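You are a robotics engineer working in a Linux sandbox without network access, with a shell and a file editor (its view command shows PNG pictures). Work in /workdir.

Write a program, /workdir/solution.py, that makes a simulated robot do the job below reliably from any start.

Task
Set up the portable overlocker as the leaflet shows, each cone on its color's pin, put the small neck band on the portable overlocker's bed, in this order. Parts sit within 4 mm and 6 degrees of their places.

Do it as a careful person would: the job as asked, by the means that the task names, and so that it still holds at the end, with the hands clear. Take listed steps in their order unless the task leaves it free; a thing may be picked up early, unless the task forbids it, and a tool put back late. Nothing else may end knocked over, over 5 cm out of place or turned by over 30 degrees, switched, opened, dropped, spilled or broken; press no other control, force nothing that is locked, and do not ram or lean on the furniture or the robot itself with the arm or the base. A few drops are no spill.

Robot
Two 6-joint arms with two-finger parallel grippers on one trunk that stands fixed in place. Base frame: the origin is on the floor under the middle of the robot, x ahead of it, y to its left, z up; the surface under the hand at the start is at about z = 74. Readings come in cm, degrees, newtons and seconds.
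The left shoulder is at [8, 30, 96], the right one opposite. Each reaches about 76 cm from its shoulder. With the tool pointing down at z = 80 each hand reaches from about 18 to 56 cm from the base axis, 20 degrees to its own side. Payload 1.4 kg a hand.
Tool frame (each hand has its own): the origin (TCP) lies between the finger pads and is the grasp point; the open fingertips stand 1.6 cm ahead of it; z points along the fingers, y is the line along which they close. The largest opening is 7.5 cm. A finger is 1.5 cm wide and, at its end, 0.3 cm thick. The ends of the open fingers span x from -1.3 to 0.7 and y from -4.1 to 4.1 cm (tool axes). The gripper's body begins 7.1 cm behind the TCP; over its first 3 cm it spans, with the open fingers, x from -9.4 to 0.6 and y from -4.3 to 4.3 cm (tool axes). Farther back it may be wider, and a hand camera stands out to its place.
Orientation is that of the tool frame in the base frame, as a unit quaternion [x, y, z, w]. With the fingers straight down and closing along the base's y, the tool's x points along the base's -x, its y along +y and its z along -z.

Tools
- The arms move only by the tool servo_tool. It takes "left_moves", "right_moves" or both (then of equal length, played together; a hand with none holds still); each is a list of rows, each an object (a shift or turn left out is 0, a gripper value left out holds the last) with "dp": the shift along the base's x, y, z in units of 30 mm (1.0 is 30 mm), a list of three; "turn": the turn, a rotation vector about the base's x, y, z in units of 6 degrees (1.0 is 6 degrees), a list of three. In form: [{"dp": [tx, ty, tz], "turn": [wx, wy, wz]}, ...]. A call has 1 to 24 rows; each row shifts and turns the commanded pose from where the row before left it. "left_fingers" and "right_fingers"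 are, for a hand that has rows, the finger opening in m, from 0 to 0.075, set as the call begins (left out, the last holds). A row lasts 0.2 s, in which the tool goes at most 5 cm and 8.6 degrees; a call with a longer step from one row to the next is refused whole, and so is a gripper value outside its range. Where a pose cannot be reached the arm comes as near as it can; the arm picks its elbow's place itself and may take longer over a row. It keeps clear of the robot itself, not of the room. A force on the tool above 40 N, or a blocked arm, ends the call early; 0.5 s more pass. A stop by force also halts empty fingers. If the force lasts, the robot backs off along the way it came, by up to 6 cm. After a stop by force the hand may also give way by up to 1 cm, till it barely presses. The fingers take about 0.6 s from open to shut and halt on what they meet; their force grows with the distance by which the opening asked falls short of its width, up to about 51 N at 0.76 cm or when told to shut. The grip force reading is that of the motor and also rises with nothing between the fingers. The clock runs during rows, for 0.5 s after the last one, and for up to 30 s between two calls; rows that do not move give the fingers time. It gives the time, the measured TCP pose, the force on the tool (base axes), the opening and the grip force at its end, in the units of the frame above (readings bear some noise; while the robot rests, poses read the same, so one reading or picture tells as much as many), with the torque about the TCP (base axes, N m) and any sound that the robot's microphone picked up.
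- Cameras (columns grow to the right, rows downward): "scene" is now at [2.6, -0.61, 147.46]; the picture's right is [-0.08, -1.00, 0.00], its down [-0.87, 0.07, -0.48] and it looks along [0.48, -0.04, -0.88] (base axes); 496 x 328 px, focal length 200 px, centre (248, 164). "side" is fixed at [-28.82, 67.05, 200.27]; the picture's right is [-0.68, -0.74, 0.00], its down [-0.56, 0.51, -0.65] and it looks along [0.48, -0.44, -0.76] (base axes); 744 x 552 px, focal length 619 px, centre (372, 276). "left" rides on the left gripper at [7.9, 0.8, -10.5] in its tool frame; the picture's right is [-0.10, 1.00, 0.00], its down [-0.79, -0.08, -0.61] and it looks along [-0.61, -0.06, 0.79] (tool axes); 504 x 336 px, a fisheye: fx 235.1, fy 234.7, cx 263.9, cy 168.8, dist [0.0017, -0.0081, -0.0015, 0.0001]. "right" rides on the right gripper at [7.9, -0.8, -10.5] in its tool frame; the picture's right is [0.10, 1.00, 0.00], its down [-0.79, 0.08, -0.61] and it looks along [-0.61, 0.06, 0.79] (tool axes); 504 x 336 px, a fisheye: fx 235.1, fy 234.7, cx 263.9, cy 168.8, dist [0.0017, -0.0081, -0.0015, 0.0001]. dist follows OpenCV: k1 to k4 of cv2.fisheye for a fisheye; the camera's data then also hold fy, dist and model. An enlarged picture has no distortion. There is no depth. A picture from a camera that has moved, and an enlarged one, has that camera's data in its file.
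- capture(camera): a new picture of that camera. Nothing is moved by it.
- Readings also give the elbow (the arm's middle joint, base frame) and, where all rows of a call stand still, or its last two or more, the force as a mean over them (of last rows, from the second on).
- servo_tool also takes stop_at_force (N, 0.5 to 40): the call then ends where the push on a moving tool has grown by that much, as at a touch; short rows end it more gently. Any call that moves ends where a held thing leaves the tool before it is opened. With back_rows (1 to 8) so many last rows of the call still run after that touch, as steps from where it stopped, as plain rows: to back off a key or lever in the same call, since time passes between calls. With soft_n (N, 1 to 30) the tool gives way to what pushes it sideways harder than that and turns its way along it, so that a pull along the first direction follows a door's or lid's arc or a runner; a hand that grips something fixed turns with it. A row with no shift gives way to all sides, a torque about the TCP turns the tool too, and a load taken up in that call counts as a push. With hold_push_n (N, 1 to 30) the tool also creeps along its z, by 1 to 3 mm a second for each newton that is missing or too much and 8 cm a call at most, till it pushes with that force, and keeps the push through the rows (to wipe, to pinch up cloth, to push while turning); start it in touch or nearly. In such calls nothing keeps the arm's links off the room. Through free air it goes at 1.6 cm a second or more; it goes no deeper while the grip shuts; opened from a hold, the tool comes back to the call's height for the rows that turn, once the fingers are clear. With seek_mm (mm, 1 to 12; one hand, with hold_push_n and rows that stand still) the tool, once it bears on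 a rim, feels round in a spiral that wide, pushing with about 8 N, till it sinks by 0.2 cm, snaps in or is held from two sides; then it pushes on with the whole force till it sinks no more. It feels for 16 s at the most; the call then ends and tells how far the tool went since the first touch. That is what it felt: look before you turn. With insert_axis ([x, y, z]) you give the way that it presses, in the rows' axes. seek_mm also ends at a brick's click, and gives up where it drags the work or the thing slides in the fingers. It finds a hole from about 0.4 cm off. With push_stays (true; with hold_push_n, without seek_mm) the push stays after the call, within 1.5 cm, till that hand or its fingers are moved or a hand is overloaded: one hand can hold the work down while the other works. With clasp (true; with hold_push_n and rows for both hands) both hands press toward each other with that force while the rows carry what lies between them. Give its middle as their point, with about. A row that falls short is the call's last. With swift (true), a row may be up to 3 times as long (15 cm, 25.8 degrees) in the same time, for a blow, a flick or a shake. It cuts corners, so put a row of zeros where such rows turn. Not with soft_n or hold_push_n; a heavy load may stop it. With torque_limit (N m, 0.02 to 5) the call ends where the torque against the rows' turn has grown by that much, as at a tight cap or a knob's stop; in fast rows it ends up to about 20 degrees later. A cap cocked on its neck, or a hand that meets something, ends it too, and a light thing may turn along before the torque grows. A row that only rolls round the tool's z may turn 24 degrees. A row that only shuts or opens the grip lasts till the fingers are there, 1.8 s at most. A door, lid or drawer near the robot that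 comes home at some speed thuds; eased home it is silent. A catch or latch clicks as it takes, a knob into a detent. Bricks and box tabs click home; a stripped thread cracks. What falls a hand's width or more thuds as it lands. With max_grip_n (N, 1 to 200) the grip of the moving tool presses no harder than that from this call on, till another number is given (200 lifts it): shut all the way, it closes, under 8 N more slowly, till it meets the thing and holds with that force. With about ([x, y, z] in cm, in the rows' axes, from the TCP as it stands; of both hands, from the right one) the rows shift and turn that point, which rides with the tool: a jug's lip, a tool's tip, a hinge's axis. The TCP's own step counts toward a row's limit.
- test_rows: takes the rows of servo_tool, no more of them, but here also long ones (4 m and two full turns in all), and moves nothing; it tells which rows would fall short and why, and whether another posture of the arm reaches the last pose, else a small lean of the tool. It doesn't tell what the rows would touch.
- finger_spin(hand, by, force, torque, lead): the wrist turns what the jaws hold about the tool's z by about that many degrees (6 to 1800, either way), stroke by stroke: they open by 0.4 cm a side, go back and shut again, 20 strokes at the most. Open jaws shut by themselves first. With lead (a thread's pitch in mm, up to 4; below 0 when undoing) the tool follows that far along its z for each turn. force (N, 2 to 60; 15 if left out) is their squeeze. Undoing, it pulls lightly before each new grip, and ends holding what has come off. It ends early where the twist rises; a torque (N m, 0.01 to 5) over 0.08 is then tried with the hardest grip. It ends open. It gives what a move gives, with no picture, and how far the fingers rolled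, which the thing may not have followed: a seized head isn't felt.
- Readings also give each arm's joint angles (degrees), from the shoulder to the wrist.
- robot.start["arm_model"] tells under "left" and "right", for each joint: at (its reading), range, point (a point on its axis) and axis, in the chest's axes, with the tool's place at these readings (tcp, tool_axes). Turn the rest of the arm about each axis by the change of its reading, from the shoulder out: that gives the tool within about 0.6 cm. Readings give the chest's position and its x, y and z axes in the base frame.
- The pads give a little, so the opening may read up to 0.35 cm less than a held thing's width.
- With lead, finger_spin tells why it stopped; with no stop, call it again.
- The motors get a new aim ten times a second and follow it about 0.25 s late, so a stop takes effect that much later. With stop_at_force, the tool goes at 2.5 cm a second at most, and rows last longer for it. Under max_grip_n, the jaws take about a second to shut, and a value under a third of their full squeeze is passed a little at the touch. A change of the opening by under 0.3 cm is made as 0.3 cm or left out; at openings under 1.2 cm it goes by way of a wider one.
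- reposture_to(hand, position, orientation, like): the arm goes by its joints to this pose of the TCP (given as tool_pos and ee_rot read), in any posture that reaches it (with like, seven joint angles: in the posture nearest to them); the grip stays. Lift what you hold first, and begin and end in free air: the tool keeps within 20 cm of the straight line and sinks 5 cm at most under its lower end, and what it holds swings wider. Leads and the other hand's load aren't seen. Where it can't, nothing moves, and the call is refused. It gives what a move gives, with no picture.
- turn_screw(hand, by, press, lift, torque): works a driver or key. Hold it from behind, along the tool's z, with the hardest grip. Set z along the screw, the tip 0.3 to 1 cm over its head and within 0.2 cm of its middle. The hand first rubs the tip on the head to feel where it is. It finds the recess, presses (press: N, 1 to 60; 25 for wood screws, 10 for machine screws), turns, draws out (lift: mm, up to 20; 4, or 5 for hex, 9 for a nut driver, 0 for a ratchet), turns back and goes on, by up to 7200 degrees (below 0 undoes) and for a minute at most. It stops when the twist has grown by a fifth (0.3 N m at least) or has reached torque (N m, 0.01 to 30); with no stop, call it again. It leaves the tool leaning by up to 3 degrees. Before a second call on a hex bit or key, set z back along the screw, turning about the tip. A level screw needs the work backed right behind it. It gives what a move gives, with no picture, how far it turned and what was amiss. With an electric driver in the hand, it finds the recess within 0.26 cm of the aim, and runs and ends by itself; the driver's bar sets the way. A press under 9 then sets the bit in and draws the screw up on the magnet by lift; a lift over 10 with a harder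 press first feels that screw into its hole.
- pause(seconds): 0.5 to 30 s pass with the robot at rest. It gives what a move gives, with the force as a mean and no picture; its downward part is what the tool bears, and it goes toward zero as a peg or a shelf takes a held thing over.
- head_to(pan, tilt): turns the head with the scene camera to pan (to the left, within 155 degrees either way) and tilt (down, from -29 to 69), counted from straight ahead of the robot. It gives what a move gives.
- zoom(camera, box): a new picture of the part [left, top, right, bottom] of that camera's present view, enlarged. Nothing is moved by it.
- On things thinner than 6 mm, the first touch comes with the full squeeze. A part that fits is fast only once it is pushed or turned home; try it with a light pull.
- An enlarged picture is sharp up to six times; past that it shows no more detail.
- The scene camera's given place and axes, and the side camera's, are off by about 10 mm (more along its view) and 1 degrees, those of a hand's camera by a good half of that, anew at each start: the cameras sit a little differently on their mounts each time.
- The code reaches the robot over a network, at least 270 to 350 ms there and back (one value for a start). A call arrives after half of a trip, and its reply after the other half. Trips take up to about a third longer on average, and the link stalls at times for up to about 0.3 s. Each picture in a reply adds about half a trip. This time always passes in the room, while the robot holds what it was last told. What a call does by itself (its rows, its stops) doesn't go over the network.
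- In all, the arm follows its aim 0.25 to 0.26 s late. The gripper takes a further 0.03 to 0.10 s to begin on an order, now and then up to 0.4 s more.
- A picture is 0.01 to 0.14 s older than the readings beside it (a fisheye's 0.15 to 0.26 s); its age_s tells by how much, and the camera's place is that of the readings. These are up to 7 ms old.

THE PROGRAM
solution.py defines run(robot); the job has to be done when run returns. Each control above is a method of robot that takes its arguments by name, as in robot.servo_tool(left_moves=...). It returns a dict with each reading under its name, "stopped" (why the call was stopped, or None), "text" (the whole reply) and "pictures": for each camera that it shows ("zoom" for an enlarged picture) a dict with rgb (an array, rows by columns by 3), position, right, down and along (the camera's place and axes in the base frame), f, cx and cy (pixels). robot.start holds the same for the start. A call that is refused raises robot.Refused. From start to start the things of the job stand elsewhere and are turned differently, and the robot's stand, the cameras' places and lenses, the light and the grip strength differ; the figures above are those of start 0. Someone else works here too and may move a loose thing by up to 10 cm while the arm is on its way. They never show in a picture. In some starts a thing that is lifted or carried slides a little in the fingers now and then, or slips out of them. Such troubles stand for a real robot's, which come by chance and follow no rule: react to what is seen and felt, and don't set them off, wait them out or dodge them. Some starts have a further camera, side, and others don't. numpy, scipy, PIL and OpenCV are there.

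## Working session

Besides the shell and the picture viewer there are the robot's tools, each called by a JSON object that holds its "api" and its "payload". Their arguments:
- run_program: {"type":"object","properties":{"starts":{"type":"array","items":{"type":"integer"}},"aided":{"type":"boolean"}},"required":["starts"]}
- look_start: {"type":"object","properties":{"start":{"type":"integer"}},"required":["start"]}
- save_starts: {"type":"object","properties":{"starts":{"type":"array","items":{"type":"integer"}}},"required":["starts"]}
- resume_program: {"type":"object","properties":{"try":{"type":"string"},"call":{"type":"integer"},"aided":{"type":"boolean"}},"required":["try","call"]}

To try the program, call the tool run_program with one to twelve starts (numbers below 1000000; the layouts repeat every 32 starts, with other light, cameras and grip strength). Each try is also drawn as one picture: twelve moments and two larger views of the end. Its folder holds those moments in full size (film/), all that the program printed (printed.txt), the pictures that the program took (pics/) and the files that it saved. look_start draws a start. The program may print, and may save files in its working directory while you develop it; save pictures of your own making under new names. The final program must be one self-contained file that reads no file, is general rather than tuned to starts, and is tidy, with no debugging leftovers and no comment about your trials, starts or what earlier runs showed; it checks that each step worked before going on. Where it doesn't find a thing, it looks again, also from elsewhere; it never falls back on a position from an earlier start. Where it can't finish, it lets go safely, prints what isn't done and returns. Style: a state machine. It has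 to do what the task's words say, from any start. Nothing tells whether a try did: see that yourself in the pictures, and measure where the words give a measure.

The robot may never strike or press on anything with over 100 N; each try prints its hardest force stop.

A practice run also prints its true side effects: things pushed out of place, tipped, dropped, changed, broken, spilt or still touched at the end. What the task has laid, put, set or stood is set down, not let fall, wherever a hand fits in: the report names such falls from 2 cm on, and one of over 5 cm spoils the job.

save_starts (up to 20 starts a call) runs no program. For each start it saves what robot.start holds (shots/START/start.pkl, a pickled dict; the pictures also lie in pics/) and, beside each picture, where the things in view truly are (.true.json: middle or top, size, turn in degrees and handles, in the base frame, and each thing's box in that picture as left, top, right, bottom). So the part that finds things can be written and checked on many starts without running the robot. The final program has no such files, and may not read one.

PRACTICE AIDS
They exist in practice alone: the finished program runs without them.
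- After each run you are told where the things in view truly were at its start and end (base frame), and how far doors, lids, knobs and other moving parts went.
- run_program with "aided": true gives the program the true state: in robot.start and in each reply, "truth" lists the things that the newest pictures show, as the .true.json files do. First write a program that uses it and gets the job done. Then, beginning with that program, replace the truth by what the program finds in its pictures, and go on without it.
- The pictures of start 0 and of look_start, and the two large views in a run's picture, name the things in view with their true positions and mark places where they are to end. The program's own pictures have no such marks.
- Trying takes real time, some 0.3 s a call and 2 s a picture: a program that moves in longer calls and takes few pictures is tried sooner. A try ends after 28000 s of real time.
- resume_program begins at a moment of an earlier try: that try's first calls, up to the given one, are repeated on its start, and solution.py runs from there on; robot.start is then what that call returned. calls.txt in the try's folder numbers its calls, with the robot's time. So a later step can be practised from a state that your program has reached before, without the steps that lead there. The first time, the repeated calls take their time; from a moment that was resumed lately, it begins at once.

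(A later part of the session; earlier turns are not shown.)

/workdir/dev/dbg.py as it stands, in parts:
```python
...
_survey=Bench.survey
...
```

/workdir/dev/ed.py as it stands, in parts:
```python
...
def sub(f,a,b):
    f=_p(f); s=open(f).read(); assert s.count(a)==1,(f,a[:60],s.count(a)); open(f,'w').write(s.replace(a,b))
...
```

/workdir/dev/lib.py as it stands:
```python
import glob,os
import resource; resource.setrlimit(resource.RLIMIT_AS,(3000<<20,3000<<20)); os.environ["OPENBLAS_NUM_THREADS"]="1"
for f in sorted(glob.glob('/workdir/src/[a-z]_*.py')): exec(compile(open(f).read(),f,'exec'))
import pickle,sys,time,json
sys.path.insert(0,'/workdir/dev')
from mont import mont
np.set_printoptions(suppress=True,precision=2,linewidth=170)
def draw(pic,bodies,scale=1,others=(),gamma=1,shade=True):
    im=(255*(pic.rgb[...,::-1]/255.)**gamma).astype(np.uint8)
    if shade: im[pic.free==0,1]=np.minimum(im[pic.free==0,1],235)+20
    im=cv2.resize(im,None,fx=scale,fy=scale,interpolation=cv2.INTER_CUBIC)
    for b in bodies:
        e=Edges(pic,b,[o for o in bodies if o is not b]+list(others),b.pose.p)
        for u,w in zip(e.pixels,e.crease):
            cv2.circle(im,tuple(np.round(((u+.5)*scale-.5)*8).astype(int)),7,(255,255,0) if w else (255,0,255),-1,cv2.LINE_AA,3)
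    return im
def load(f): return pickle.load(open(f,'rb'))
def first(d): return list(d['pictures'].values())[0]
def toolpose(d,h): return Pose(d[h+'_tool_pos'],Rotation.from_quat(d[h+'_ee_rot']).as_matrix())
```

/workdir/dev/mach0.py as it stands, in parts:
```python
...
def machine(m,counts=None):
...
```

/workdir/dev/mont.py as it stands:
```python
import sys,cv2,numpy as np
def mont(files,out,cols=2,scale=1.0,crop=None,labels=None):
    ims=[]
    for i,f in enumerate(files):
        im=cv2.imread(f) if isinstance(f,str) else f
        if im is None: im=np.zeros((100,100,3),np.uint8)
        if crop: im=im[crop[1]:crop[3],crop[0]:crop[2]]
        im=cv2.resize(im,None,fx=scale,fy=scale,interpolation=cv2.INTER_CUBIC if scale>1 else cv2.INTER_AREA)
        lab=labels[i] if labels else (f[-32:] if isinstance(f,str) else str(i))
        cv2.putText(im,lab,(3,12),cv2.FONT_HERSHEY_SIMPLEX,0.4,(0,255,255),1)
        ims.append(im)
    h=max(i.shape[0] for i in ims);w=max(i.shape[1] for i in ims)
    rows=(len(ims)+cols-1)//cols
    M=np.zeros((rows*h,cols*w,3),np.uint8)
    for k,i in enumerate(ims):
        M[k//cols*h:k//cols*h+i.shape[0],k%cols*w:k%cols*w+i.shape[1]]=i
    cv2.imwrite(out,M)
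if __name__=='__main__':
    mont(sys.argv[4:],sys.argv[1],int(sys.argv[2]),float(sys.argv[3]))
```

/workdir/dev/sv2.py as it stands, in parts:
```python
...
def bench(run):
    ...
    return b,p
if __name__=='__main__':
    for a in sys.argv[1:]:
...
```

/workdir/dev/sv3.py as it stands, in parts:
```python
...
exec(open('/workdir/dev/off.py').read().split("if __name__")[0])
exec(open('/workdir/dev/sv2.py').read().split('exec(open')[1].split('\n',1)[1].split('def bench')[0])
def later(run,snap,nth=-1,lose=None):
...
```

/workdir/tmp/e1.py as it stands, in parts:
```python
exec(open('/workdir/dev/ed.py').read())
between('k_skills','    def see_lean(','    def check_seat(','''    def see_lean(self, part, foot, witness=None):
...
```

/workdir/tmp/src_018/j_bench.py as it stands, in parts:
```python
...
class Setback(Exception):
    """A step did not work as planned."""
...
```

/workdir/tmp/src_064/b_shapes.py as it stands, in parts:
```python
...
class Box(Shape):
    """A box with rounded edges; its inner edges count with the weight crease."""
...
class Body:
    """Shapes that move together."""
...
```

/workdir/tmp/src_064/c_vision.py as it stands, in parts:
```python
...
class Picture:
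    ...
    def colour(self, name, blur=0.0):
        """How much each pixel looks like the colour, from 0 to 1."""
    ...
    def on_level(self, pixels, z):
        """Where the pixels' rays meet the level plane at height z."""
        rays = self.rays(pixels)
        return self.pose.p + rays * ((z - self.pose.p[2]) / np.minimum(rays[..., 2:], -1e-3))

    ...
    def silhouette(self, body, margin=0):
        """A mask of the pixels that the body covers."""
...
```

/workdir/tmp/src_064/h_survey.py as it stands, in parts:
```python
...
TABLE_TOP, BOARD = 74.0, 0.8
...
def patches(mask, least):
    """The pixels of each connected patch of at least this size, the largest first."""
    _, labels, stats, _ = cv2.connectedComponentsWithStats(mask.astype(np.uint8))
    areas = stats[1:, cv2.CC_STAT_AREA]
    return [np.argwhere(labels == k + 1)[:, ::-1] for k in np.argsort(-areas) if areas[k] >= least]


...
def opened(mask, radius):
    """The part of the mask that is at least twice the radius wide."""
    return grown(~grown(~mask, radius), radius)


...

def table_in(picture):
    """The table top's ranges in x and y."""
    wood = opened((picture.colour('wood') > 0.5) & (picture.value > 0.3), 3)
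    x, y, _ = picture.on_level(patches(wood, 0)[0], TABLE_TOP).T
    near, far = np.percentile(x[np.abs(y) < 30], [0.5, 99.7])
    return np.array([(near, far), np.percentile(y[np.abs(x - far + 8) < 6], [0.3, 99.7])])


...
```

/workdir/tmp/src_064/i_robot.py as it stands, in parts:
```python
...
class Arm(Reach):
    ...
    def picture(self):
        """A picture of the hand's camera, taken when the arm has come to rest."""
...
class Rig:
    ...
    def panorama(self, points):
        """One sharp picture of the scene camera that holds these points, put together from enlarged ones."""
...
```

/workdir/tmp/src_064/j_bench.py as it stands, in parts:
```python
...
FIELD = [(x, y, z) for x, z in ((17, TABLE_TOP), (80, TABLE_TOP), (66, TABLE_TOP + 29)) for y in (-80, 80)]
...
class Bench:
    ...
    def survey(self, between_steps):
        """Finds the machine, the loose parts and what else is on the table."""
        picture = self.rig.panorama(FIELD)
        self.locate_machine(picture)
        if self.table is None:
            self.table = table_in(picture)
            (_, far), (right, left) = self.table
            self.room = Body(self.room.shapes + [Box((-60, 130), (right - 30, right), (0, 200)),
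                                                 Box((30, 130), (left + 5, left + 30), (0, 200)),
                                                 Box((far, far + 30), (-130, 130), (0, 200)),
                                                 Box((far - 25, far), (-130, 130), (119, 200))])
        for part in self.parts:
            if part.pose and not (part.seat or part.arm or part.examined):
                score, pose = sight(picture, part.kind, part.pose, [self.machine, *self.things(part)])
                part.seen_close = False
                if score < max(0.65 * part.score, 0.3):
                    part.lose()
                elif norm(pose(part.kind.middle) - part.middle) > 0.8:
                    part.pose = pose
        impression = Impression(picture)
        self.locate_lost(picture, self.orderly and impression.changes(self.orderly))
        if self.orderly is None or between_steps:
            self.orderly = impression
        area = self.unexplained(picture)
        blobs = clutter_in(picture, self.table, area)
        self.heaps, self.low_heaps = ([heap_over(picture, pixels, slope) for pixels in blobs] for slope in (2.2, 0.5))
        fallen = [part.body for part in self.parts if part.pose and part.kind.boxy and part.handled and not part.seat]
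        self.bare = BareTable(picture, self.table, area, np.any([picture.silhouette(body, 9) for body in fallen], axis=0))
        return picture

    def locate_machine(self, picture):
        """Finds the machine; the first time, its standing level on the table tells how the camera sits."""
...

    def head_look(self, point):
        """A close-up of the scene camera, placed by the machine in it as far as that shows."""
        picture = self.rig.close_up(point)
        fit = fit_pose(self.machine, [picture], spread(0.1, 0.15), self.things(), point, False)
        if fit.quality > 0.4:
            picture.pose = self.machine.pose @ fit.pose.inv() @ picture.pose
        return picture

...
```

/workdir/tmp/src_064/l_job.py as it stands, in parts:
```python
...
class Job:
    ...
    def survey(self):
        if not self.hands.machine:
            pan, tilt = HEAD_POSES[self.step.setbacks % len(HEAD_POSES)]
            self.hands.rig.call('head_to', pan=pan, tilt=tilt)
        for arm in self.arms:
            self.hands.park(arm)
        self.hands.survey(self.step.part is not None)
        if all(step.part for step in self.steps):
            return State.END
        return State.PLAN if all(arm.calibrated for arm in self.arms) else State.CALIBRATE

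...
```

```bash
cd /workdir; cat > dev/tab.py <<'E'
exec(open('/workdir/dev/sv2.py').read().split("if __name__")[0])
def first_pic(run):
    job=bench(run); b=job.hands; p=b.rig.panorama(FIELD); b.locate_machine(p); return b,p
if __name__=='__main__':
    seen=set()
    for run in sorted(glob.glob('/workdir/runs/*'))[::-1]:
        n=int(run.split('start')[-1])
        if n in seen or not os.path.exists(run+'/o0017_survey.jpg') and not glob.glob(run+'/o001*_survey.jpg'): continue
        try: b,p=first_pic(run)
        except Exception as e: print(run,'ERR',repr(e)[:60]); continue
        seen.add(n)
        wood = opened((p.colour('wood') > 0.5) & (p.value > 0.3), 3)
        print(run.split('/')[-1],n%32,table_in(p).ravel().round(1),[len(q) for q in patches(wood,2000)],flush=True)
E
timeout 560 python dev/tab.py
```

```text
067_start150 22 [ 17.7  91.7 -43.2 -14.8] [216717, 147269]
067_start149 21 [ 22.5 101.9 -72.3  58.8] [388252, 3697, 3405]
067_start146 18 [ 23.  103.9 -68.5  60. ] [259763, 5039, 3877]
067_start143 15 [ 20.3 104.4 -56.6  68.3] [321582, 19808, 3192]
067_start141 13 [ 20.2  99.7 -64.4  64.1] [328083, 3371, 2377]
067_start139 11 [ 18.8 103.1 -70.7  59.6] [352472, 2348]
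065_start147 19 [ 19.4  98.3 -60.8  65.1] [286198, 2314]
065_start145 17 [ 19.   98.7 -65.9  63.1] [427965, 3533]
063_start142 14 [ 19.5  94.2 -71.8  56.7] [370198, 3188]
063_start138 10 [ 19.6 104.  -73.6  58. ] [308402, 2299, 2191]
063_start137 9 [ 19.2  94.2 -59.2  67. ] [361515, 3736]
063_start136 8 [ 21.1 105.1 -54.2  68.4] [385631, 5567]
063_start135 7 [ 18.5  97.6 -63.6  63.5] [384647, 3069]
063_start134 6 [ 18.3  97.8 -63.9  63.4] [384727, 3093]
062_start144 16 [ 17.7  97.1 -63.8  65.2] [343161, 2687]
062_start140 12 [ 19.6  94.1 -55.3  69.3] [340515, 4185, 3172, 2823]
062_start133 5 [ 20.2  94.6 -81.6  49.5] [261932, 21816, 2820, 2596]
062_start132 4 [ 17.8  92.4 -84.1  47.2] [411154, 4500]
062_start131 3 [ 22.7 102.7 -74.1  57.1] [385711, 5197, 2792]
062_start130 2 [ 21.8 100.7 -64.3  63.4] [329002, 2598, 2439]
057_start129 1 [ 17.3  92.  -82.6  48.4] [325270, 7993, 4697, 3037, 2672, 2024]
057_start128 0 [ 19.6  99.3 -60.4  66.1] [239112]
057_start127 31 [ 24.6 104.5 -71.7  59.7] [399251, 4374, 3318]
057_start126 30 [ 18.4  98.2 -68.8  61.3] [383058, 11008, 4591, 4208, 3381]
057_start125 29 [ 18.5 102.3 -53.9  70.3] [388618, 4805, 3015]
057_start124 28 [ 20.2  94.6 -53.7  69.6] [210963, 3392, 2206]
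052_start123 27 [ 17.9 102.5 -72.4  59.2] [313320]
052_start122 26 [ 18.3 103.  -70.7  61. ] [317993]
052_start121 25 [ 24.6 104.6 -75.   56. ] [420444, 7472, 4384, 3285, 2561]
052_start120 24 [ 21.6 101.  -60.1  64.2] [392438, 3343, 3021]
052_start119 23 [ 23.9 103.3 -73.7  57.5] [290733, 3852, 2600]
052_start116 20 [ 20.   99.  -63.6  63.4] [417409, 3521]
048_start118 22 [ 18.5  92.2 -42.6  88.8] [243817]
048_start117 21 [ 20.9 104.7 -71.9  59.2] [346645, 2941, 2333]
048_start115 19 [ 18.5  98.4 -66.2  61.2] [261750, 2089]
048_start112 16 [ 20.5  99.9 -62.8  65.1] [397263, 3391]
048_start110 14 [ 16.5  92.  -74.7  55.8] [427587, 5948, 4432]
047_start114 18 [ 18.7 103.2 -69.2  60.2] [358093, 2313]
047_start113 17 [ 18.5  97.7 -66.1  63.3] [452726, 3941]
047_start111 15 [ 18.5 102.8 -56.6  68.5] [294935, 2993]
047_start109 13 [ 19.   98.4 -64.3  64. ] [304051, 2959, 2191]
046_start108 12 [ 17.4  92.  -54.   69.7] [404240, 5414, 3469]
046_start104 8 [ 19.6 103.7 -53.3  69.8] [319800, 3722, 2307]
046_start103 7 [ 19.7  99.  -64.6  61.9] [426445, 3404]
046_start102 6 [ 19.6  99.1 -61.7  64.3] [333272, 2441]
046_start101 5 [ 20.5  95.1 -82.2  49.4] [294821, 2536, 2067]
046_start100 4 [ 17.9  92.6 -80.6  50.6] [325255, 3078, 2639]
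045_start12 12 [ 17.7  92.3 -54.9  70.2] [328091, 2531, 2252]
042_start9 9 [ 19.2  94.  -56.5  69.9] [288345, 2582]
042_start6 6 [ 17.6  97.3 -62.7  62.8] [350169, 2579, 2113]
042_start3 3 [ 16.8 101.2 -71.5  59.7] [288330, 2164, 2017]
042_start14 14 [ 17.8  92.7 -72.5  57.3] [313347, 3580, 2513]
042_start1 1 [ 18.7  93.2 -81.9  49.5] [376986, 3420]
040_start7 7 [ 19.7  99.3 -64.1  63.5] [306471]
040_start28 28 [ 18.   92.9 -57.2  66.7] [269592, 3105, 2263]
040_start22 22 [ 18.3  92.2 -45.2  86.1] [274092]
040_start17 17 [ 17.1  96.9 -64.8  63.7] [331044]
036_start63 31 [ 22.3 102.1 -71.9  59.4] [326605, 8960, 3241, 2681, 2430, 2052]
036_start62 30 [ 19.8  99.  -64.   66. ] [304465, 2682, 2529, 2189]
036_start61 29 [ 23.4 102.6 -58.2  67.1] [330374, 3170, 2584]
036_start60 28 [ 19.9  94.5 -55.9  67.9] [305818, 3445, 2919]
036_start50 18 [ 21.7 101.6 -71.   58.3] [348999, 3835, 2909]
035_start59 27 [ 19.2 103.5 -73.9  57.1] [345993, 2123]
035_start58 26 [ 25.  104.5 -73.1  58.1] [380085, 2978, 2864]
035_start54 22 [ 16.9  90.9 -42.5  88.9] [351743]
035_start53 21 [ 19.3 103.4 -71.5  59. ] [326099, 2439, 2129]
035_start32 0 [ 18.5  97.6 -62.8  64.1] [406649, 3659]
034_start18 18 [ 21.2 105.4 -70.5  57.9] [415750, 3101, 2408]
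034_start15 15 [ 22.6 101.7 -56.5  68.8] [385106, 9126, 4105, 3256]
033_start26 26 [ 18.4 103.1 -74.4  57.3] [338524, 2003]
033_start25 25 [ 20.3 104.  -70.   59.1] [306415, 2474, 2154]
033_start24 24 [ 19.3  98.5 -58.8  65.3] [300154, 2119]
033_start23 23 [ 22.7 102.4 -71.1  59. ] [395974, 7959, 3829, 3080]
033_start21 21 [ 23.3 102.8 -72.8  58.7] [341766, 6192, 2763, 2391, 2359]
033_start20 20 [ 17.7  97.2 -64.6  62.6] [413989, 3360]
033_start19 19 [ 18.3  97.4 -61.2  65.5] [389327, 3192]
```

```bash
cd /workdir; cat > dev/tab2.py <<'E'
exec(open('/workdir/dev/tab.py').read().split("if __name__=='__main__'")[0])
def variant(p,share):
    wood = opened((p.colour('wood') > 0.5) & (p.value > 0.3), 3)
    P=patches(wood,0); pix=np.vstack([q for q in P if len(q)>=share*len(P[0])])
    x, y, _ = p.on_level(pix, TABLE_TOP).T
    near, far = np.percentile(x[np.abs(y) < 30], [0.5, 99.7])
    return np.array([(near, far), np.percentile(y[np.abs(x - far + 8) < 6], [0.3, 99.7])])
seen=set()
for run in sorted(glob.glob('/workdir/runs/*'))[::-1]:
    n=int(run.split('start')[-1])
    if n in seen or not glob.glob(run+'/o001*_survey.jpg'): continue
    seen.add(n); b,p=first_pic(run); a=table_in(p)
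    out=[(s,(variant(p,s)-a).ravel().round(1)) for s in (0.004,0.02)]
    if max(abs(o[1]).max() for o in out)>0.7: print(run.split('/')[-1],a.ravel().round(1),out,flush=True)
E
timeout 570 python dev/tab2.py
```

```text
067_start150 [ 17.7  91.7 -43.2 -14.8] [(0.004, array([  0. ,  -0. ,   0.1, 103.1])), (0.02, array([  0. ,   0. ,   0.1, 103.1]))]
067_start146 [ 23.  103.9 -68.5  60. ] [(0.004, array([-3.9, -0. ,  0. , -0. ])), (0.02, array([0., 0., 0., 0.]))]
067_start143 [ 20.3 104.4 -56.6  68.3] [(0.004, array([ 0. , -0. , -6.3, 27.7])), (0.02, array([ 0. ,  0. ,  0.1, 27.7]))]
063_start137 [ 19.2  94.2 -59.2  67. ] [(0.004, array([ 0. , -0. , -5.1, -0. ])), (0.02, array([0., 0., 0., 0.]))]
063_start136 [ 21.1 105.1 -54.2  68.4] [(0.004, array([ 0. ,  0. , -8.7, -0. ])), (0.02, array([0., 0., 0., 0.]))]
062_start140 [ 19.6  94.1 -55.3  69.3] [(0.004, array([ 0. , -0. , -6.9, -0. ])), (0.02, array([0., 0., 0., 0.]))]
062_start131 [ 22.7 102.7 -74.1  57.1] [(0.004, array([-3.9, -0. ,  0. , -0. ])), (0.02, array([0., 0., 0., 0.]))]
057_start125 [ 18.5 102.3 -53.9  70.3] [(0.004, array([ 0., -0., -7., -0.])), (0.02, array([0., 0., 0., 0.]))]
057_start124 [ 20.2  94.6 -53.7  69.6] [(0.004, array([ 0. , -0. , -8.2, -0. ])), (0.02, array([0., 0., 0., 0.]))]
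052_start121 [ 24.6 104.6 -75.   56. ] [(0.004, array([-4., -0.,  0.,  0.])), (0.02, array([0., 0., 0., 0.]))]
052_start120 [ 21.6 101.  -60.1  64.2] [(0.004, array([ 0. , -0. , -7.2, -0. ])), (0.02, array([0., 0., 0., 0.]))]
047_start111 [ 18.5 102.8 -56.6  68.5] [(0.004, array([ 0. , -0. , -6.4, -0. ])), (0.02, array([0., 0., 0., 0.]))]
046_start108 [ 17.4  92.  -54.   69.7] [(0.004, array([ 0. , -0. , -7.9, -0. ])), (0.02, array([0., 0., 0., 0.]))]
046_start104 [ 19.6 103.7 -53.3  69.8] [(0.004, array([ 0. , -0. , -8.3, -0. ])), (0.02, array([0., 0., 0., 0.]))]
046_start102 [ 19.6  99.1 -61.7  64.3] [(0.004, array([ 0. , -0. , -5.4, -0. ])), (0.02, array([0., 0., 0., 0.]))]
045_start12 [ 17.7  92.3 -54.9  70.2] [(0.004, array([ 0. , -0. , -6.5, -0. ])), (0.02, array([0., 0., 0., 0.]))]
042_start6 [ 17.6  97.3 -62.7  62.8] [(0.004, array([ 0. , -0. , -5.9, -0. ])), (0.02, array([0., 0., 0., 0.]))]
040_start28 [ 18.   92.9 -57.2  66.7] [(0.004, array([ 0. , -0. , -7.5, -0. ])), (0.02, array([0., 0., 0., 0.]))]
036_start63 [ 22.3 102.1 -71.9  59.4] [(0.004, array([ 0. , -0. ,  0. , 46.6])), (0.02, array([0., 0., 0., 0.]))]
036_start61 [ 23.4 102.6 -58.2  67.1] [(0.004, array([-4. , -0. , -5.9, -0. ])), (0.02, array([0., 0., 0., 0.]))]
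036_start60 [ 19.9  94.5 -55.9  67.9] [(0.004, array([ 0. , -0. , -7.3, -0. ])), (0.02, array([0., 0., 0., 0.]))]
036_start50 [ 21.7 101.6 -71.   58.3] [(0.004, array([-4.5, -0. , -0. ,  0. ])), (0.02, array([0., 0., 0., 0.]))]
035_start58 [ 25.  104.5 -73.1  58.1] [(0.004, array([-4.2, -0. ,  0. , -0. ])), (0.02, array([0., 0., 0., 0.]))]
034_start15 [ 22.6 101.7 -56.5  68.8] [(0.004, array([-4.8, -0. , -5.9, -0. ])), (0.02, array([-4.9, -0. ,  0. ,  0. ]))]
033_start24 [ 19.3  98.5 -58.8  65.3] [(0.004, array([ 0. , -0. , -7.2, -0. ])), (0.02, array([0., 0., 0., 0.]))]
033_start23 [ 22.7 102.4 -71.1  59. ] [(0.004, array([-4.7, -0. ,  0. , -0. ])), (0.02, array([-4.7, -0. ,  0. , -0. ]))]
033_start21 [ 23.3 102.8 -72.8  58.7] [(0.004, array([-4.9, -0.3,  0. ,  0. ])), (0.02, array([0., 0., 0., 0.]))]
```

```bash
cd /workdir; python dev/mont.py tmp/m.png 1 0.8 runs/067_start143/o001?_survey.jpg runs/067_start146/o001?_survey.jpg
```

```text
(no output)
```

View /workdir/tmp/m.png

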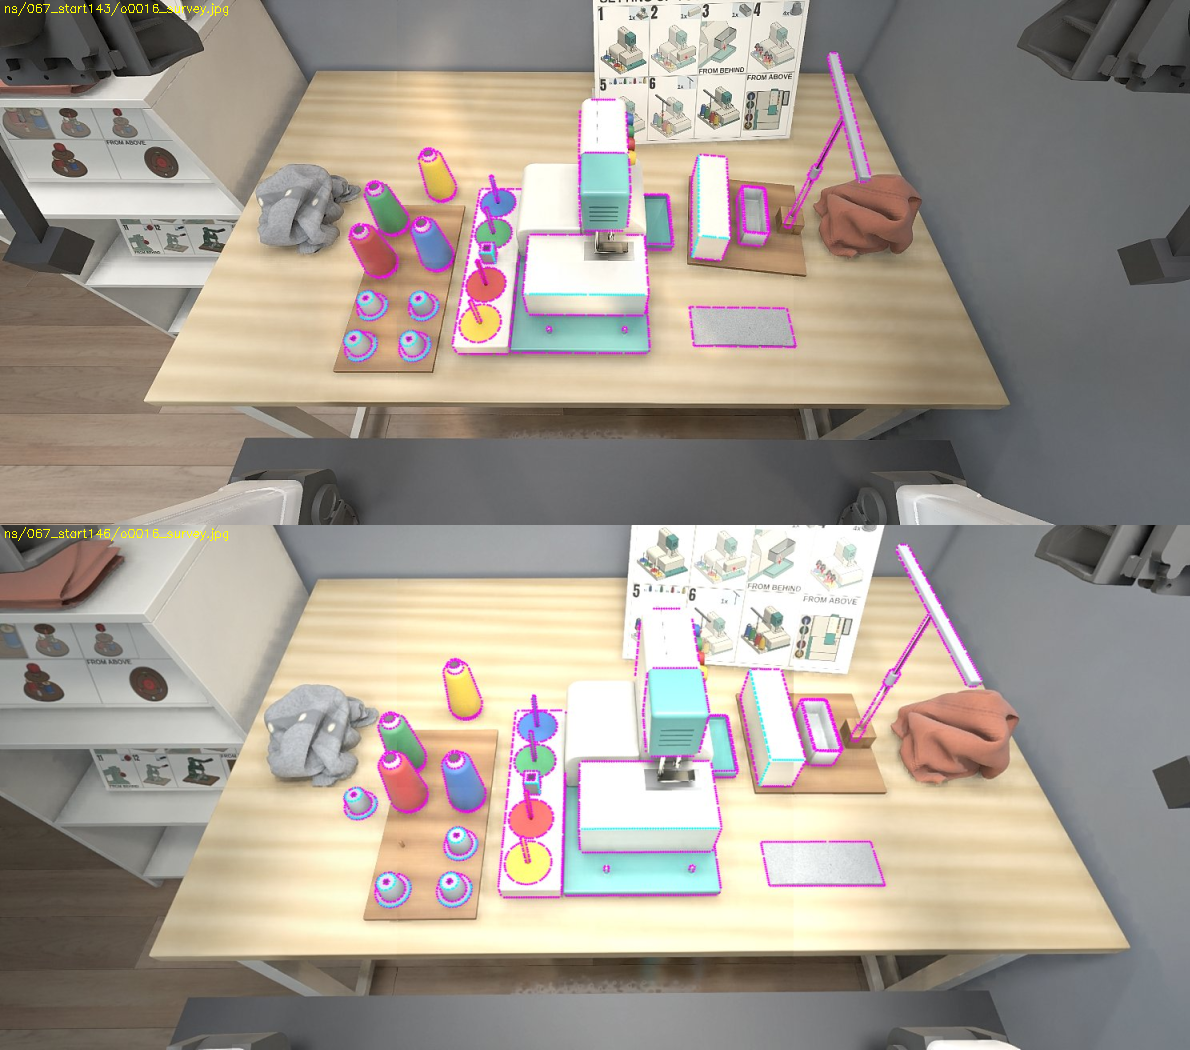

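```bash
cd /workdir; cp -r src tmp/src_067; python - <<'E'
exec(open('/workdir/dev/ed.py').read())
sub('src/h_survey.py','''def table_in(picture):
    """The table top's ranges in x and y."""
    wood = opened((picture.colour('wood') > 0.5) & (picture.value > 0.3), 3)
    x, y, _ = picture.on_level(patches(wood, 0)[0], TABLE_TOP).T
''','''def table_in(picture, machine):
    """The table top's ranges in x and y, from the wood on all sides of the machine."""
    wood = opened((picture.colour('wood') > 0.5) & (picture.value > 0.3), 3)
    top = patches(wood | picture.silhouette(machine, 8), 0)[0]
    x, y, _ = picture.on_level(top[wood[top[:, 1], top[:, 0]]], TABLE_TOP).T
''')
sub('src/j_bench.py','''            self.table = table_in(picture)
            (_, far), (right, left) = self.table
            self.room = Body(self.room.shapes + [Box((-60, 130), (right - 30, right), (0, 200)),
                                                 Box((30, 130), (left + 5, left + 30), (0, 200)),
                                                 Box((far, far + 30), (-130, 130), (0, 200)),
                                                 Box((far - 25, far), (-130, 130), (119, 200))])
''','''            self.locate_table(picture)
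''')
sub('src/j_bench.py','''    def head_look(self, point):''','''    def locate_table(self, picture):
        """Finds the table, and keeps the arms from the walls and shelves round it."""
        (near, far), (right, left) = table = table_in(picture, self.machine)
        if far - near < 60 or left - right < 105:
            raise Setback('the table is not wholly in sight')
        self.table = table
        self.room = Body(self.room.shapes + [Box((-60, 130), (right - 30, right), (0, 200)),
                                             Box((30, 130), (left + 5, left + 30), (0, 200)),
                                             Box((far, far + 30), (-130, 130), (0, 200)),
                                             Box((far - 25, far), (-130, 130), (119, 200))])

    def head_look(self, point):''')
sub('src/l_job.py','''        if not self.hands.machine:
            pan, tilt''','''        if self.hands.table is None:
            pan, tilt''')
E
cat dev/ed.py; sed -i 's/table_in(p)/table_in(p,b.machine)/' dev/tab.py; timeout 560 python dev/tab.py | awk '{print}' | sed 's/\] \[.*/]/' | tr -d '[]' | awk '{printf "%s d%.0f w%.0f near%.0f; ", substr($1,10), $4-$3, $6-$5, $3}'
```

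```text
def _p(f): return '/workdir/'+f if '/' in f else f'/workdir/src/{f}.py'
def sub(f,a,b):
    f=_p(f); s=open(f).read(); assert s.count(a)==1,(f,a[:60],s.count(a)); open(f,'w').write(s.replace(a,b))
def between(f,a,b,new):
    f=_p(f); s=open(f).read(); assert s.count(a)==1,(f,a[:60],s.count(a)); i=s.index(a); j=s.index(b,i+1) if b else len(s); open(f,'w').write(s[:i]+new+s[j:])
150 d74 w131 near18; 149 d79 w131 near22; 146 d81 w128 near23; 143 d84 w125 near20; 141 d80 w128 near20; 139 d84 w130 near19; 147 d79 w126 near19; 145 d80 w129 near19; 142 d75 w128 near20; 138 d84 w132 near20; 137 d75 w126 near19; 136 d84 w123 near21; 135 d79 w127 near18; 134 d80 w127 near18; 144 d79 w129 near18; 140 d74 w125 near20; 133 d74 w131 near20; 132 d75 w131 near18; 131 d80 w131 near23; 130 d79 w128 near22; 129 d75 w131 near17; 128 d80 w126 near20; 127 d80 w131 near25; 126 d80 w130 near18; 125 d84 w124 near18; 124 d74 w123 near20; 123 d84 w132 near18; 122 d85 w132 near18; 121 d80 w131 near25; 120 d79 w124 near22; 119 d79 w131 near24; 116 d79 w127 near20; 118 d74 w131 near18; 117 d84 w131 near21; 115 d80 w127 near18; 112 d79 w128 near20; 110 d76 w130 near16; 114 d84 w129 near19; 113 d79 w129 near18; 111 d84 w125 near18; 109 d79 w128 near19; 108 d75 w124 near17; 104 d84 w123 near20; 103 d79 w126 near20; 102 d79 w126 near20; 101 d75 w132 near20; 100 d75 w131 near18; 12 d75 w125 near18; 9 d75 w126 near19; 6 d80 w126 near18; 3 d84 w131 near17; 14 d75 w130 near18; 1 d74 w131 near19; 7 d80 w128 near20; 28 d75 w124 near18; 22 d74 w131 near18; 17 d80 w128 near17; 63 d80 w131 near22; 62 d79 w130 near20; 61 d79 w125 near23; 60 d75 w124 near20; 50 d80 w129 near22; 59 d84 w131 near19; 58 d80 w131 near25; 54 d74 w131 near17; 53 d84 w130 near19; 32 d79 w127 near18; 18 d84 w128 near21; 15 d79 w125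 near23; 26 d85 w132 near18; 25 d84 w129 near20; 24 d79 w124 near19; 23 d80 w130 near23; 21 d80 w132 near23; 20 d80 w127 near18; 19 d79 w127 near18; 
```

```bash
cd /workdir; cat src/f_parts.py src/k_skills.py
```

```text
# --------------------------------------------------------------------------- how each thing is taken

SHUT = 0.12  # fingers closer than this hold nothing
BOX_FALLS = (90 * X, 180 * X, 90 * Y)  # on its side, on its top, on its end


class Grasp:
    """A tool pose in a part's frame; the fingers meet it at width and come with gap to spare on each side.

    Its cost counts always, its sway only when the part is seated with it. One that tips lets a leaning part down as it opens.
    As it leaves a part that has play in its seat, the hand shuns the shapes which that may sweep.
    """

    def __init__(self, spot, R, width, cost, gap=1.0, finger_point=(-0.1, 0, 1.1), sway=0.0, tips=False, shuns=()):
        self.pose = Pose(spot - R @ finger_point, R)
        self.width, self.cost, self.sway, self.tips, self.shuns = width, cost, sway, tips, shuns
        self.opening = min(width + 2 * gap, MAX_OPENING)

    def holds(self, opening):
        return max(self.width - 0.8, SHUT) < opening < self.width + 0.8

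    def at(self, pose):
        """The same grasp as it truly came about."""
        other = copy(self)
        other.pose = pose
        return other


class Kind:
    """What all parts of one sort have in common.

    It is known by the shape that shows most of its colour; falls are the turns by which it may lie otherwise than upright.
    A part with a stand cannot stand upright without it; one that is let go with its lean falls upright.
    A holed one has nothing but two holes in its underside to tell that from its top.
    """

    def __init__(self, shapes, turns, grasps, lift, squeeze, showy=0, falls=(), lean=None, stand=None, soft=False, holed=False):
        self.body, self.grasps, self.lift, self.squeeze = Body(shapes), grasps, lift, squeeze
        self.round, self.boxy, self.stand, self.soft, self.holed = turns > 2, falls is BOX_FALLS, stand, soft, holed
        self.symmetries = about(2, np.arange(turns) * 360 / turns)
        low, high = self.body.bounds()
        self.middle, self.skin = (low + high) / 2, skin_points(self.body)
        self.showy, self.colour = shapes[showy], shapes[showy].colour.replace('pale', 'white')
        self.mark = (self.showy.low + self.showy.high) / 2
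        self.rests = [self.touching(turn) for turn in (0 * X, *falls)]
        self.leans = [self.touching(lean * X)] if lean else []

    def touching(self, turn):
        """The pose in which the part, so turned, touches the level zero."""
        R = spin(turn)
        return Pose(-min(self.skin @ R[2]) * Z, R)

    def settled(self, pose):
        """How the part lies after it is let go on the table in this pose."""
        foot = min(pose(self.skin), key=lambda point: point[2])
        return Pose(foot, spin_onto(pose.R[:, 2], Z)) @ Pose(-foot) @ pose if 10 < pose.tilt < 60 else pose

    def unspun(self, covariance, pose):
        """The covariance of a pose without the turn that does not show on a round part."""
        flat = turned(np.diag([1, 1, 1, 1, 1, 0.01 if self.round else 1]), pose.R)
        return flat @ covariance @ flat

    def rolled(self, pose, angle):
        """The pose turned about the part's long middle line."""
        return pose @ Pose(self.middle, spin(angle * X)) @ Pose(-self.middle)

    def turnings(self, rest, step):
        """The distinct orientations of a rest, in steps about the vertical."""
        period = 360 if 1 < rest.tilt < 179 else step if self.round else 180
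        return about(2, np.arange(0, period, step)) @ rest.R


def skin_points(body):
    """Points spread over the body's edges and sides."""
    eyes = 500 * np.array([X, Y, X + Y, X - Y, Z + 0.01 * X])
    points = np.vstack([s.outline(eye)[:, :3] for s in body.shapes if s.weight for eye in eyes])
    chosen, room = [], np.full(len(points), np.inf)
    while room.max() > 1.1:
        chosen.append(points[room.argmax()])
        room = np.minimum(room, np.linalg.norm(points - chosen[-1], axis=1))
    return np.array(chosen)


def lean_cost(tilt, best):
    return ((tilt - best) / 60) ** 2


def fallen_box_grasps(x, width, height):
    """Across a box that lies on its side, and one that lies on its top."""
    side, top = (90, (x, 1.3 - width / 2, height / 2), height), (180, (0, 0, 2.3), width)
    return [Grasp(spot, spin(turn * X) @ aimed(yaw, tilt), span, 1.5 + lean_cost(tilt, 0) / 2, 0.9, (-0.2, 0, FINGER_TIP))
            for yaw, turn, spot, span in ((0, *side), (180, *side), (0, *top)) for tilt in range(-50, 51, 10)]


def holder_kind():
    grasps = [Grasp(1.75 * Z, aimed(0, tilt), 3.3, lean_cost(tilt, 15), 0.9) for tilt in range(-90, 91, 10)]
    grasps += [Grasp(0.15 * Z, aimed(0, tilt), 4.75, 2.0, 0.9) for tilt in range(130, 231, 20)]
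    return Kind(holder_shapes(), 36, grasps, 3.0, 15, 1, falls=(110.6 * X, 180 * X), lean=38)


def cone_kind(colour):
    grasps = [Grasp(height * Z, aimed(0, tilt), width, lean_cost(tilt, 25) + cost, 0.9)
              for height, width, cost in ((7.6, 4.5, 0), (5.2, 4.95, 0.5)) for tilt in range(-80, 91, 10)]
    grasps += [Grasp(height * Z, aimed(0, sign * tilt), width, 1.5 + tilt / 100, 0.9)
               for height, width in ((5.2, 4.95), (3.4, 5.3)) for tilt in range(100, 151, 10) for sign in (1, -1)]
    return Kind(cone_shapes(colour), 36, grasps, 3.0, 20, falls=(95.5 * X,))


def extension_kind():
    grasps = [Grasp((x, 0, 6.2), aimed(0, tilt), 5.5, lean_cost(tilt, 10) + abs(x) / 2, 0.9,
                    (0.6 if tilt >= 0 else -0.45, 0, FINGER_TIP))
              for x in (0, -2) for tilt in range(-40, 51, 10)]
    grasps += [Grasp((-6, 0, 3.65), aimed(0, tilt), 5.5, 1.5, 0.9) for tilt in range(60, 121, 15)]
    return Kind(extension_shapes(), 2, grasps + fallen_box_grasps(0, 5.5, 7.3), 3.0, 45, falls=BOX_FALLS, lean=25, holed=True)


def catcher_kind():
    grasps = [Grasp((x, y, 2.8), aimed(0, tilt), 0.25, lean_cost(tilt, 15) + abs(x) / 6, 0.7)
              for x in (0, -1.5, -3) for y in (-2.12, 2.12) for tilt in range(-40, 61, 10)]
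    grasps += [Grasp((x, y, 2.9), aimed(90, tilt), 0.25, lean_cost(tilt, 15) + 0.8 + abs(y) / 2, 0.7)
               for x in (-5.37, 5.37) for y in (0, -0.5) for tilt in range(-40, 51, 5)]
    grasps += [Grasp((x, y, 2.9), aimed(90, tilt), 0.25, 1.5 + y, 2.4, tips=True)
               for x in (-5.37, 5.37) for y in (0.4, 0.8) for tilt in range(19, 30, 2)]
    return Kind(catcher_shapes(), 2, grasps + fallen_box_grasps(-5.0, 4.5, 4.0), 3.0, 30, falls=BOX_FALLS, lean=30)


def tree_kind():
    play = [Box((-14, 14), (-2.5, 2.5), (27.2, 30)), Box((-13.5, 13.5), (-1.2, 1.2), (26.4, 27.4))]  # what the bar may sweep
    grasps = [Grasp((x, 0, 27.9), aimed(0, tilt), 1.4, lean_cost(tilt, 30) + abs(x) / 3, 1.1, (-0.3, 0, 0.8), 4.0)
              for x in (0, -2.6) for tilt in range(-40, 81, 10)]
    grasps += [Grasp(height * Z, aimed(yaw, tilt), width, lean_cost(tilt, 70) + cost, 1.0, (-0.4, 0, depth), shuns=play)
               for height, width, depth, cost in ((15.0, 1.45, 0.3, 0), (11.0, 0.9, 0.7, 0.5))
               for yaw in range(0, 180, 10) for tilt in (55, 62, 69, 76, 83, 90)]
    grasps += [Grasp(15.0 * Z, aimed(yaw, tilt), 1.45, lean_cost(tilt, 80) + 1.5, 0.8, (-0.2, 0, FINGER_TIP - 0.15), shuns=play)
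               for yaw in range(60, 121, 10) for tilt in (62, 69, 76, 83, 90)]  # shallow, for a tree that has fallen
    return Kind(tree_shapes(), 2, grasps, 5.5, 45, 5, falls=(90 * X,), stand=block_shapes())


def band_kind():
    grasps = [Grasp(0.5 * Z, aimed(0, tilt), 0.6, lean_cost(tilt, 0), 3.4, (0.6 if tilt >= 0 else -0.45, 0, FINGER_TIP))
              for tilt in range(-30, 41, 10)]
    return Kind(band_shapes(), 2, grasps, 6.0, 45, soft=True)


# --------------------------------------------------------------------------- the skills

RETRY_SHIFTS = 0.14 * np.array([0 * X, 0 * X, -X, Y, X, -Y, -2.2 * X, 2.2 * X])
Witness = Enum('Witness', 'HEAD HAND')  # who looks on from a second side: the scene camera or the other hand's


class Hands(Bench):
    """What the arms can do with the parts."""

    def find_close(self, part, arm, doubt, search):
        if self.refit(part, [self.hand_look(arm)], doubt, search) < (0.26 if part.kind.soft else 0.42):
            if not part.arm:
                self.doubt_place(part)
            raise Setback('the %s is not where it was' % part.name)

    def approach(self, part, arm, grasp, site):
        """Brings the open hand before the part and finds the part from there; tells if it lies as planned."""
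        arm.fingers(grasp.opening, max_grip_n=200)
        self.go(arm, site.tool.shifted(site.way))
        before, tilt = part.pose, 7 if part.kind.round else 1.5
        self.find_close(part, arm, spread(0.3, 2) if part.seen_close else spread((0.6, 0.6, 0.4), (tilt, tilt, 3)), True)
        as_planned = norm(part.middle - before(part.kind.middle)) < 1.2 and norm(before.twist_to(part.pose)[3:]) < 7
        as_planned, part.seen_close = as_planned or part.seen_close, True
        return as_planned

    def close_in(self, part, arm, hold, way, tight=False):
        """Brings the open hand by sight to its hold, a pose in the part's frame."""
        arm.exit = arm.tool
        if not arm.settle((part.pose @ hold).shifted(0.38 * way)):
            raise Setback('the hand did not get to the %s' % part.name)
        self.find_close(part, arm, spread(0.2, 1.5), False)
        tool = part.pose @ hold
        if part.kind.soft:
            tool = tool.shifted(0.6 * Z)
        elif tight:
            tool = self.straddle(arm, tool)
        if not arm.settle(tool):
            raise Setback('the hand met something at the %s' % part.name)

    @staticmethod
    def straddle(arm, tool):
        """Gets the fingers round a part that only just fits: one goes down first and pushes it under the gap."""
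        tip = Pose((0, MAX_OPENING / 2, FINGER_TIP))
        for aside, height, roll in ((0.6, 2.4, 11), (0.6, 0.5, 11), (-0.3, 0.5, 11), (-0.6, 0.5, 0)):
            if arm.glide((tool @ tip @ Pose(aside * Y, spin(roll * X)) @ tip.inv()).shifted(height * Z), 0.6, stop_at_force=GUARD)['stopped']:
                raise Setback('the %s hand met something' % arm.name)
        return tool @ Pose(-0.6 * Y)

    def grip(self, part, arm, grasp, hold):
        """Shuts the fingers on the part, which is then this arm's load; cloth is gathered along the table."""
        if part.kind.soft:
            arm.creep(2.5, 3)
            arm.send([STILL] * 5, 0, hold_push_n=3, insert_axis=[0, 0, -1], max_grip_n=part.kind.squeeze)
            part.pose = (arm.tool @ hold.inv()).shifted(0.5 * Z)
        else:
            arm.fingers(0, max_grip_n=part.kind.squeeze)
        if not grasp.holds(arm.opening):
            arm.fingers(grasp.opening)
            raise Setback('the grasp missed the %s' % part.name)
        centring = (hold.inv()(part.kind.middle) - arm.tool.local(part.middle))[1] * Y
        part.arm, part.grasp, part.grip, part.handled = arm, grasp, (arm.tool.inv() @ part.pose).shifted(centring), True
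        part.ride()

    def release(self, part):
        part.arm.fingers(part.grasp.opening)
        part.arm = part.grasp = part.grip = None
        part.examined = False

    def lift(self, part, height):
        arm = part.arm
        stopped = arm.glide(arm.tool.shifted(height * Z), 0.8)['stopped']
        part.ride()
        if stopped:
            self.release(part)
            raise Setback('the %s did not come up' % part.name)
        arm.exit = None

    def let_go(self, part, arm, way):
        """Opens the hand, if it still holds the part, and draws it back."""
        if part.arm:
            self.release(part)
        arm.exit = arm.tool.shifted(way)
        self.withdraw(arm)

    def withdraw(self, arm):
        """Takes the hand out of close quarters, if it is in any."""
        target, arm.exit = arm.exit, None
        stopped = target and arm.glide(target, 1.2)['stopped']
        if self.load(arm):
            self.load(arm).ride()
        if stopped:
            raise Setback('the %s hand met something as it drew back' % arm.name)

    def see_held(self, part, search=False, from_head=False):
        """Finds with the hand's own camera, and the scene camera if asked, how the part lies in it; cloth is only felt."""
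        arm = part.arm
        if arm.opening < SHUT or part.kind.soft and not part.grasp.holds(arm.opening):
            raise Setback('the %s has slipped out' % part.name)
        pictures = [self.hand_look(arm)]
        if part.kind.soft:
            return
        if from_head:
            pictures.append(self.head_look(part.middle))
        doubt = turned(spread((0.25, 0.08, 0.25), (1.5, 3, 1.5)), arm.tool.R)
        if self.refit(part, pictures, doubt, search, widen=True) < 0.38:
            raise Setback('the %s is not in the hand as it was' % part.name)

    def watcher(self, part, point):
        """A way to find the held part's foot near the point from two sides, with the other hand's camera."""
        arm, postures, places = self.rig.other(part.arm), [], []
        for _ in range(2):
            joints = self.viewpoint(arm, point + np.outer([0.3, 1.2, 2.2], Z), (14, 34), other_sides(point, places), part)
            if joints is not None:
                p, R = arm.true_poses(Posture(arm.side, joints))
                postures.append(joints)
                places.append(Pose(p[0], R[0])(arm.mount.p))
        if not postures:
            return lambda: self.see_held(part)

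        def watch():
            pictures = []
            for joints in sorted(postures, key=lambda posture: travel(posture, arm.joints)):
                if travel(joints, arm.joints) > 1.5:
                    self.travel_to(arm, joints)
                picture = self.hand_look(arm)
                pictures += [picture, arm.close_up(picture, point + 1.5 * Z, 60)]
            pictures += [self.head_look(point + 8 * Z), self.head_look(part.mark)]
            if self.refit(part, pictures, spread((0.45, 0.45, 0.2), 2.5)) < 0.3:
                raise Setback('the %s is not in the hand as it was' % part.name)

        return watch

    @staticmethod
    def tool_for(part, goal, near):
        """The tool pose, close to near in its turn, that puts the held part at the goal."""
        now = near.R @ part.grip.R
        if part.kind.round:
            R = spin_onto(now[:, 2], goal.R[:, 2]) @ now
        else:
            R = max(goal.R @ part.kind.symmetries, key=lambda option: np.trace(option.T @ now))
        return Pose(goal.p, R) @ part.grip.inv()

    def line_up(self, part, goal):
        """Takes the held part to the goal in short steps; as long as the joints keep sliding, they steer it finely."""
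        arm, height = part.arm, part.pose.p[2] - goal.p[2]
        for left in np.linspace(height, 0, int(np.clip(height / 0.28, 1, 4)) + 1)[1:]:
            miss = (part.pose.p - goal.p) * (X + Y)
            target = goal.shifted(left * Z + unit(miss) * min(0.4 * norm(miss), 0.08))
            tool = self.tool_for(part, target, arm.tool)
            if norm(arm.tool.twist_to(tool)[3:]) > 15:
                raise Setback('the %s has turned in the hand' % part.name)
            stopped = arm.glide(tool, stop_at_force=GUARD)['stopped']
            part.ride()
            if stopped or norm(part.pose.p - target.p) > 1.5:
                raise Setback('the %s did not get over its place' % part.name)

    def lower(self, part, goal, push, least):
        """Lowers the held part till it rests or is at the least height over the goal; tells its height."""
        arm = part.arm
        arm.exit = arm.exit or arm.tool
        arm.creep(part.pose.p[2] - goal.p[2] - least, push)
        part.ride()
        return part.pose.p[2] - goal.p[2]

    def put_down(self, part, goal):
        """Lowers the held part onto a level top."""
        self.line_up(part, goal.shifted(2 * Z))
        if self.lower(part, goal, 3, -2.5) > 1.7:
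            raise Setback('the %s meets something on its way down' % part.name)

    def insert(self, part, step, goal):
        """Lines the held part up over its guide and lowers it to its seat; where it meets the rim, it tries again."""
        arm, mouth = part.arm, goal.shifted(step.mouth * Z)
        if step.witness is Witness.HAND:
            look = self.watcher(part, mouth.p)
        else:
            look = partial(self.see_held, part, from_head=step.witness is Witness.HEAD)
        sight_line = upright(0 * Z, heading(part.pose.p - arm.tool(arm.mount.p)))
        for attempt, shift in enumerate(sight_line(RETRY_SHIFTS)):
            if attempt or step.witness:
                look()
            for _ in range(3):
                self.line_up(part, mouth.shifted(shift + 1.2 * Z))
                look()
                if norm((part.pose.p - mouth.p - shift)[:2]) < 0.4 and (goal.inv() @ part.pose).tilt < 2.5:
                    break
            if step.corner is None or goal.tilt > 10 or not self.corner_in(part, mouth.shifted(shift), step.corner, look):
                self.line_up(part, mouth.shifted(shift + 0.3 * Z))
            height = self.lower(part, goal, 3, step.mouth - 2)
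            for push in (6, 11):
                if step.drop + 0.3 < height < step.mouth - 0.9:
                    height = self.lower(part, goal, push, -0.6)
            if height < max(step.drop + 0.42, min(step.mouth - 1.5, 1.8)):
                return
            self.lift(part, step.drop + step.rise - height)
        raise Setback('the %s does not go in' % part.name)

    def corner_in(self, part, mouth, corner, look):
        """Dips a corner of the held part into its tray, draws it against the walls and levels the part, if there is room."""
        arm, side = part.arm, np.sign(corner)
        tipped = Pose(corner, spin(np.cross(Z, side * [5, 11, 0]))) @ Pose(-corner)
        over, inside = Pose(Z - 0.3 * side) @ tipped, Pose(0.4 * side - 0.8 * Z)
        stations = [mouth @ pose for pose in (over, over.shifted(-1.8 * Z), inside @ tipped, inside)]
        tools = [self.tool_for(part, station, arm.tool) for station in stations]
        joints, room = arm.joints_to(np.array([tool.p for tool in tools]), np.array([tool.R for tool in tools]))
        if room.min() < 1 or arm.clearance(joints, arm.opening, self.obstacles(arm, part)).min() < 0:
            return False
        arm.exit = arm.tool
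        for station in stations:
            if arm.glide(self.tool_for(part, station, arm.tool), 0.3, stop_at_force=GUARD)['stopped']:
                raise Setback('the %s is caught on its way in' % part.name)
            part.ride()
            if station is stations[0]:
                look()
        return True

    def drop_in(self, part, goal):
        """Opens the hand over the seat; a part that stays up on its guide is gripped again before it can topple."""
        arm, grasp = part.arm, part.grasp
        self.release(part)
        part.pose = Pose((part.pose.p + goal.p) / 2, part.pose.R)
        quality = self.refit(part, [self.hand_look(arm), self.head_look(part.middle)], spread((0.3, 0.3, 0.7), (3, 3, 1)))
        if quality > 0.5 and part.pose.p[2] > goal.p[2] + 0.8:
            self.grip(part, arm, grasp, part.pose.inv() @ arm.tool)
            raise Setback('the %s has not dropped into its seat' % part.name)

    def tip_in(self, part, goal):
        """Lets a part that leans on its end down along the opening finger, and draws it against that end of its seat."""
        arm = part.arm
        self.release(part)
        part.pose = goal
        arm.glide(arm.tool.shifted(1.5 * unit((arm.tool.p - goal.p) * (X + Y))), 0.3)

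    def see_lean(self, part, foot, witness):
        """How far a part leans within the play that its foot has, as its lower end and its bar's ends show; 0 if unclear."""
        pictures = [self.hand_look(witness)] + [self.head_look(part.pose(part.kind.mark + end * X)) for end in (-10, 10)]
        part.pose = Pose(foot, part.pose.R)
        quality = self.refit(part, pictures, spread(0.08, 2), pivot=foot)
        return part.pose.tilt if quality > 0.55 and part.pose.tilt < 4.5 else 0

    @staticmethod
    def right_up(part, foot):
        """Swings the held part about its foot till it should be plumb."""
        righting = spin(1.1 * spin_of(spin_onto(part.pose.R[:, 2], Z)))
        part.arm.glide(Pose(foot, righting) @ Pose(-foot) @ part.arm.tool, 0.15, stop_at_force=GUARD / 2)
        part.ride()

    def stand_plumb(self, part, foot):
        """Lets go of a tall part with play in its seat so that it stays plumb; one that sinks aside is gripped again."""
        arm, witness, grasp, hold = part.arm, self.rig.other(part.arm), part.grasp, None
        for _ in range(10):
            if hold:
                arm.glide(part.pose @ hold, 0.3, stop_at_force=GUARD / 2)
                self.grip(part, arm, grasp, hold)
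            for _ in range(4):
                if self.see_lean(part, foot, witness) < 0.35:
                    break
                self.right_up(part, foot)
            hold = part.grip.inv()
            self.release(part)
            self.rig.call('pause', seconds=2.0)
            if self.see_lean(part, foot, witness) < 0.7:
                return

    def bare_share(self, part):
        """How much of the held part's grey peg the scene camera shows where its stand would cover it."""
        picture = self.head_look(part.pose.p)
        across = unit(np.cross(part.pose.p - picture.pose.p, Z))
        points = part.pose.p + np.outer(np.linspace(0.8, 2.2, 8), Z) + np.linspace(-1.2, 1.2, 9)[:, None, None] * across
        tint = Picture.sample(picture.image, picture.project(points)) / self.rig.view.white
        return (np.ptp(tint, axis=2) < 0.3 * tint.max(2)).mean(1).max()

    def draw_out(self, part, way):
        """Rights a part in its stand and rocks it up out of that; a stand that clings to it is put down again."""
        arm, rocking = part.arm, np.diff(2.7 * np.sin(np.arange(MAX_ROWS + 1) * np.pi / 3))
        self.right_up(part, part.pose.p)
        start = part.pose
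        for _ in range(3):
            rows = [row_of(np.r_[0.085 * Z, turn * start.R[:, 1]]) for turn in rocking]
            arm.send(rows, about=(part.pose.p - arm.tool.p).tolist())
            part.ride()
            self.lift(part, start.p[2] + part.kind.lift - part.pose.p[2])
            if self.bare_share(part) > 0.35:
                return
            if self.lower(part, start, 3, -0.5) > 2.5:
                self.lift(part, 2.5)
                return
        self.let_go(part, arm, way)
        raise Setback('the %s sticks in its stand' % part.name)

    def check_seat(self, part, arm, goal):
        """Whether the part is seen to sit at the goal; in doubt it is looked at again from elsewhere."""
        picture, seen = self.hand_look(arm), False
        for width in (1, 2, 4):
            if picture:
                doubt = width ** 2 * spread((0.25, 0.25, 0.4), 2)
                seen = self.refit(part, [picture, self.head_look(part.mark)], doubt) > 0.52
            if seen and part.sits_at(goal):
                return True
            picture = width < 4 and self.look_at(part.pose(part.kind.skin[:12]), (20, 36), without=part)
        if not seen:
            for arm in self.rig.arms:
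                self.park(arm)
            part.lose()
        return False

    def check_cloth(self, part, arm):
        """Whether the cloth lies on the bed, where it makes a patch of its size that is darker than the white top."""
        self.park(arm)
        x, y = np.meshgrid(np.arange(-15.5, -4.4, 0.25), np.arange(-26, -7.9, 0.25))
        points = self.machine.pose(np.dstack([x, y, 0 * x + BED_TOP + 0.2]))
        picture = self.head_look(points.mean((0, 1)))
        shade = Picture.sample(picture.value, picture.project(points))
        area = (shade < 0.86 * np.percentile(shade, 90)).sum() * 0.25 ** 2
        if area < 0.68 * np.prod(np.ptp(part.kind.skin, axis=0)[:2]):
            part.lose()
        return part.pose is not None
```

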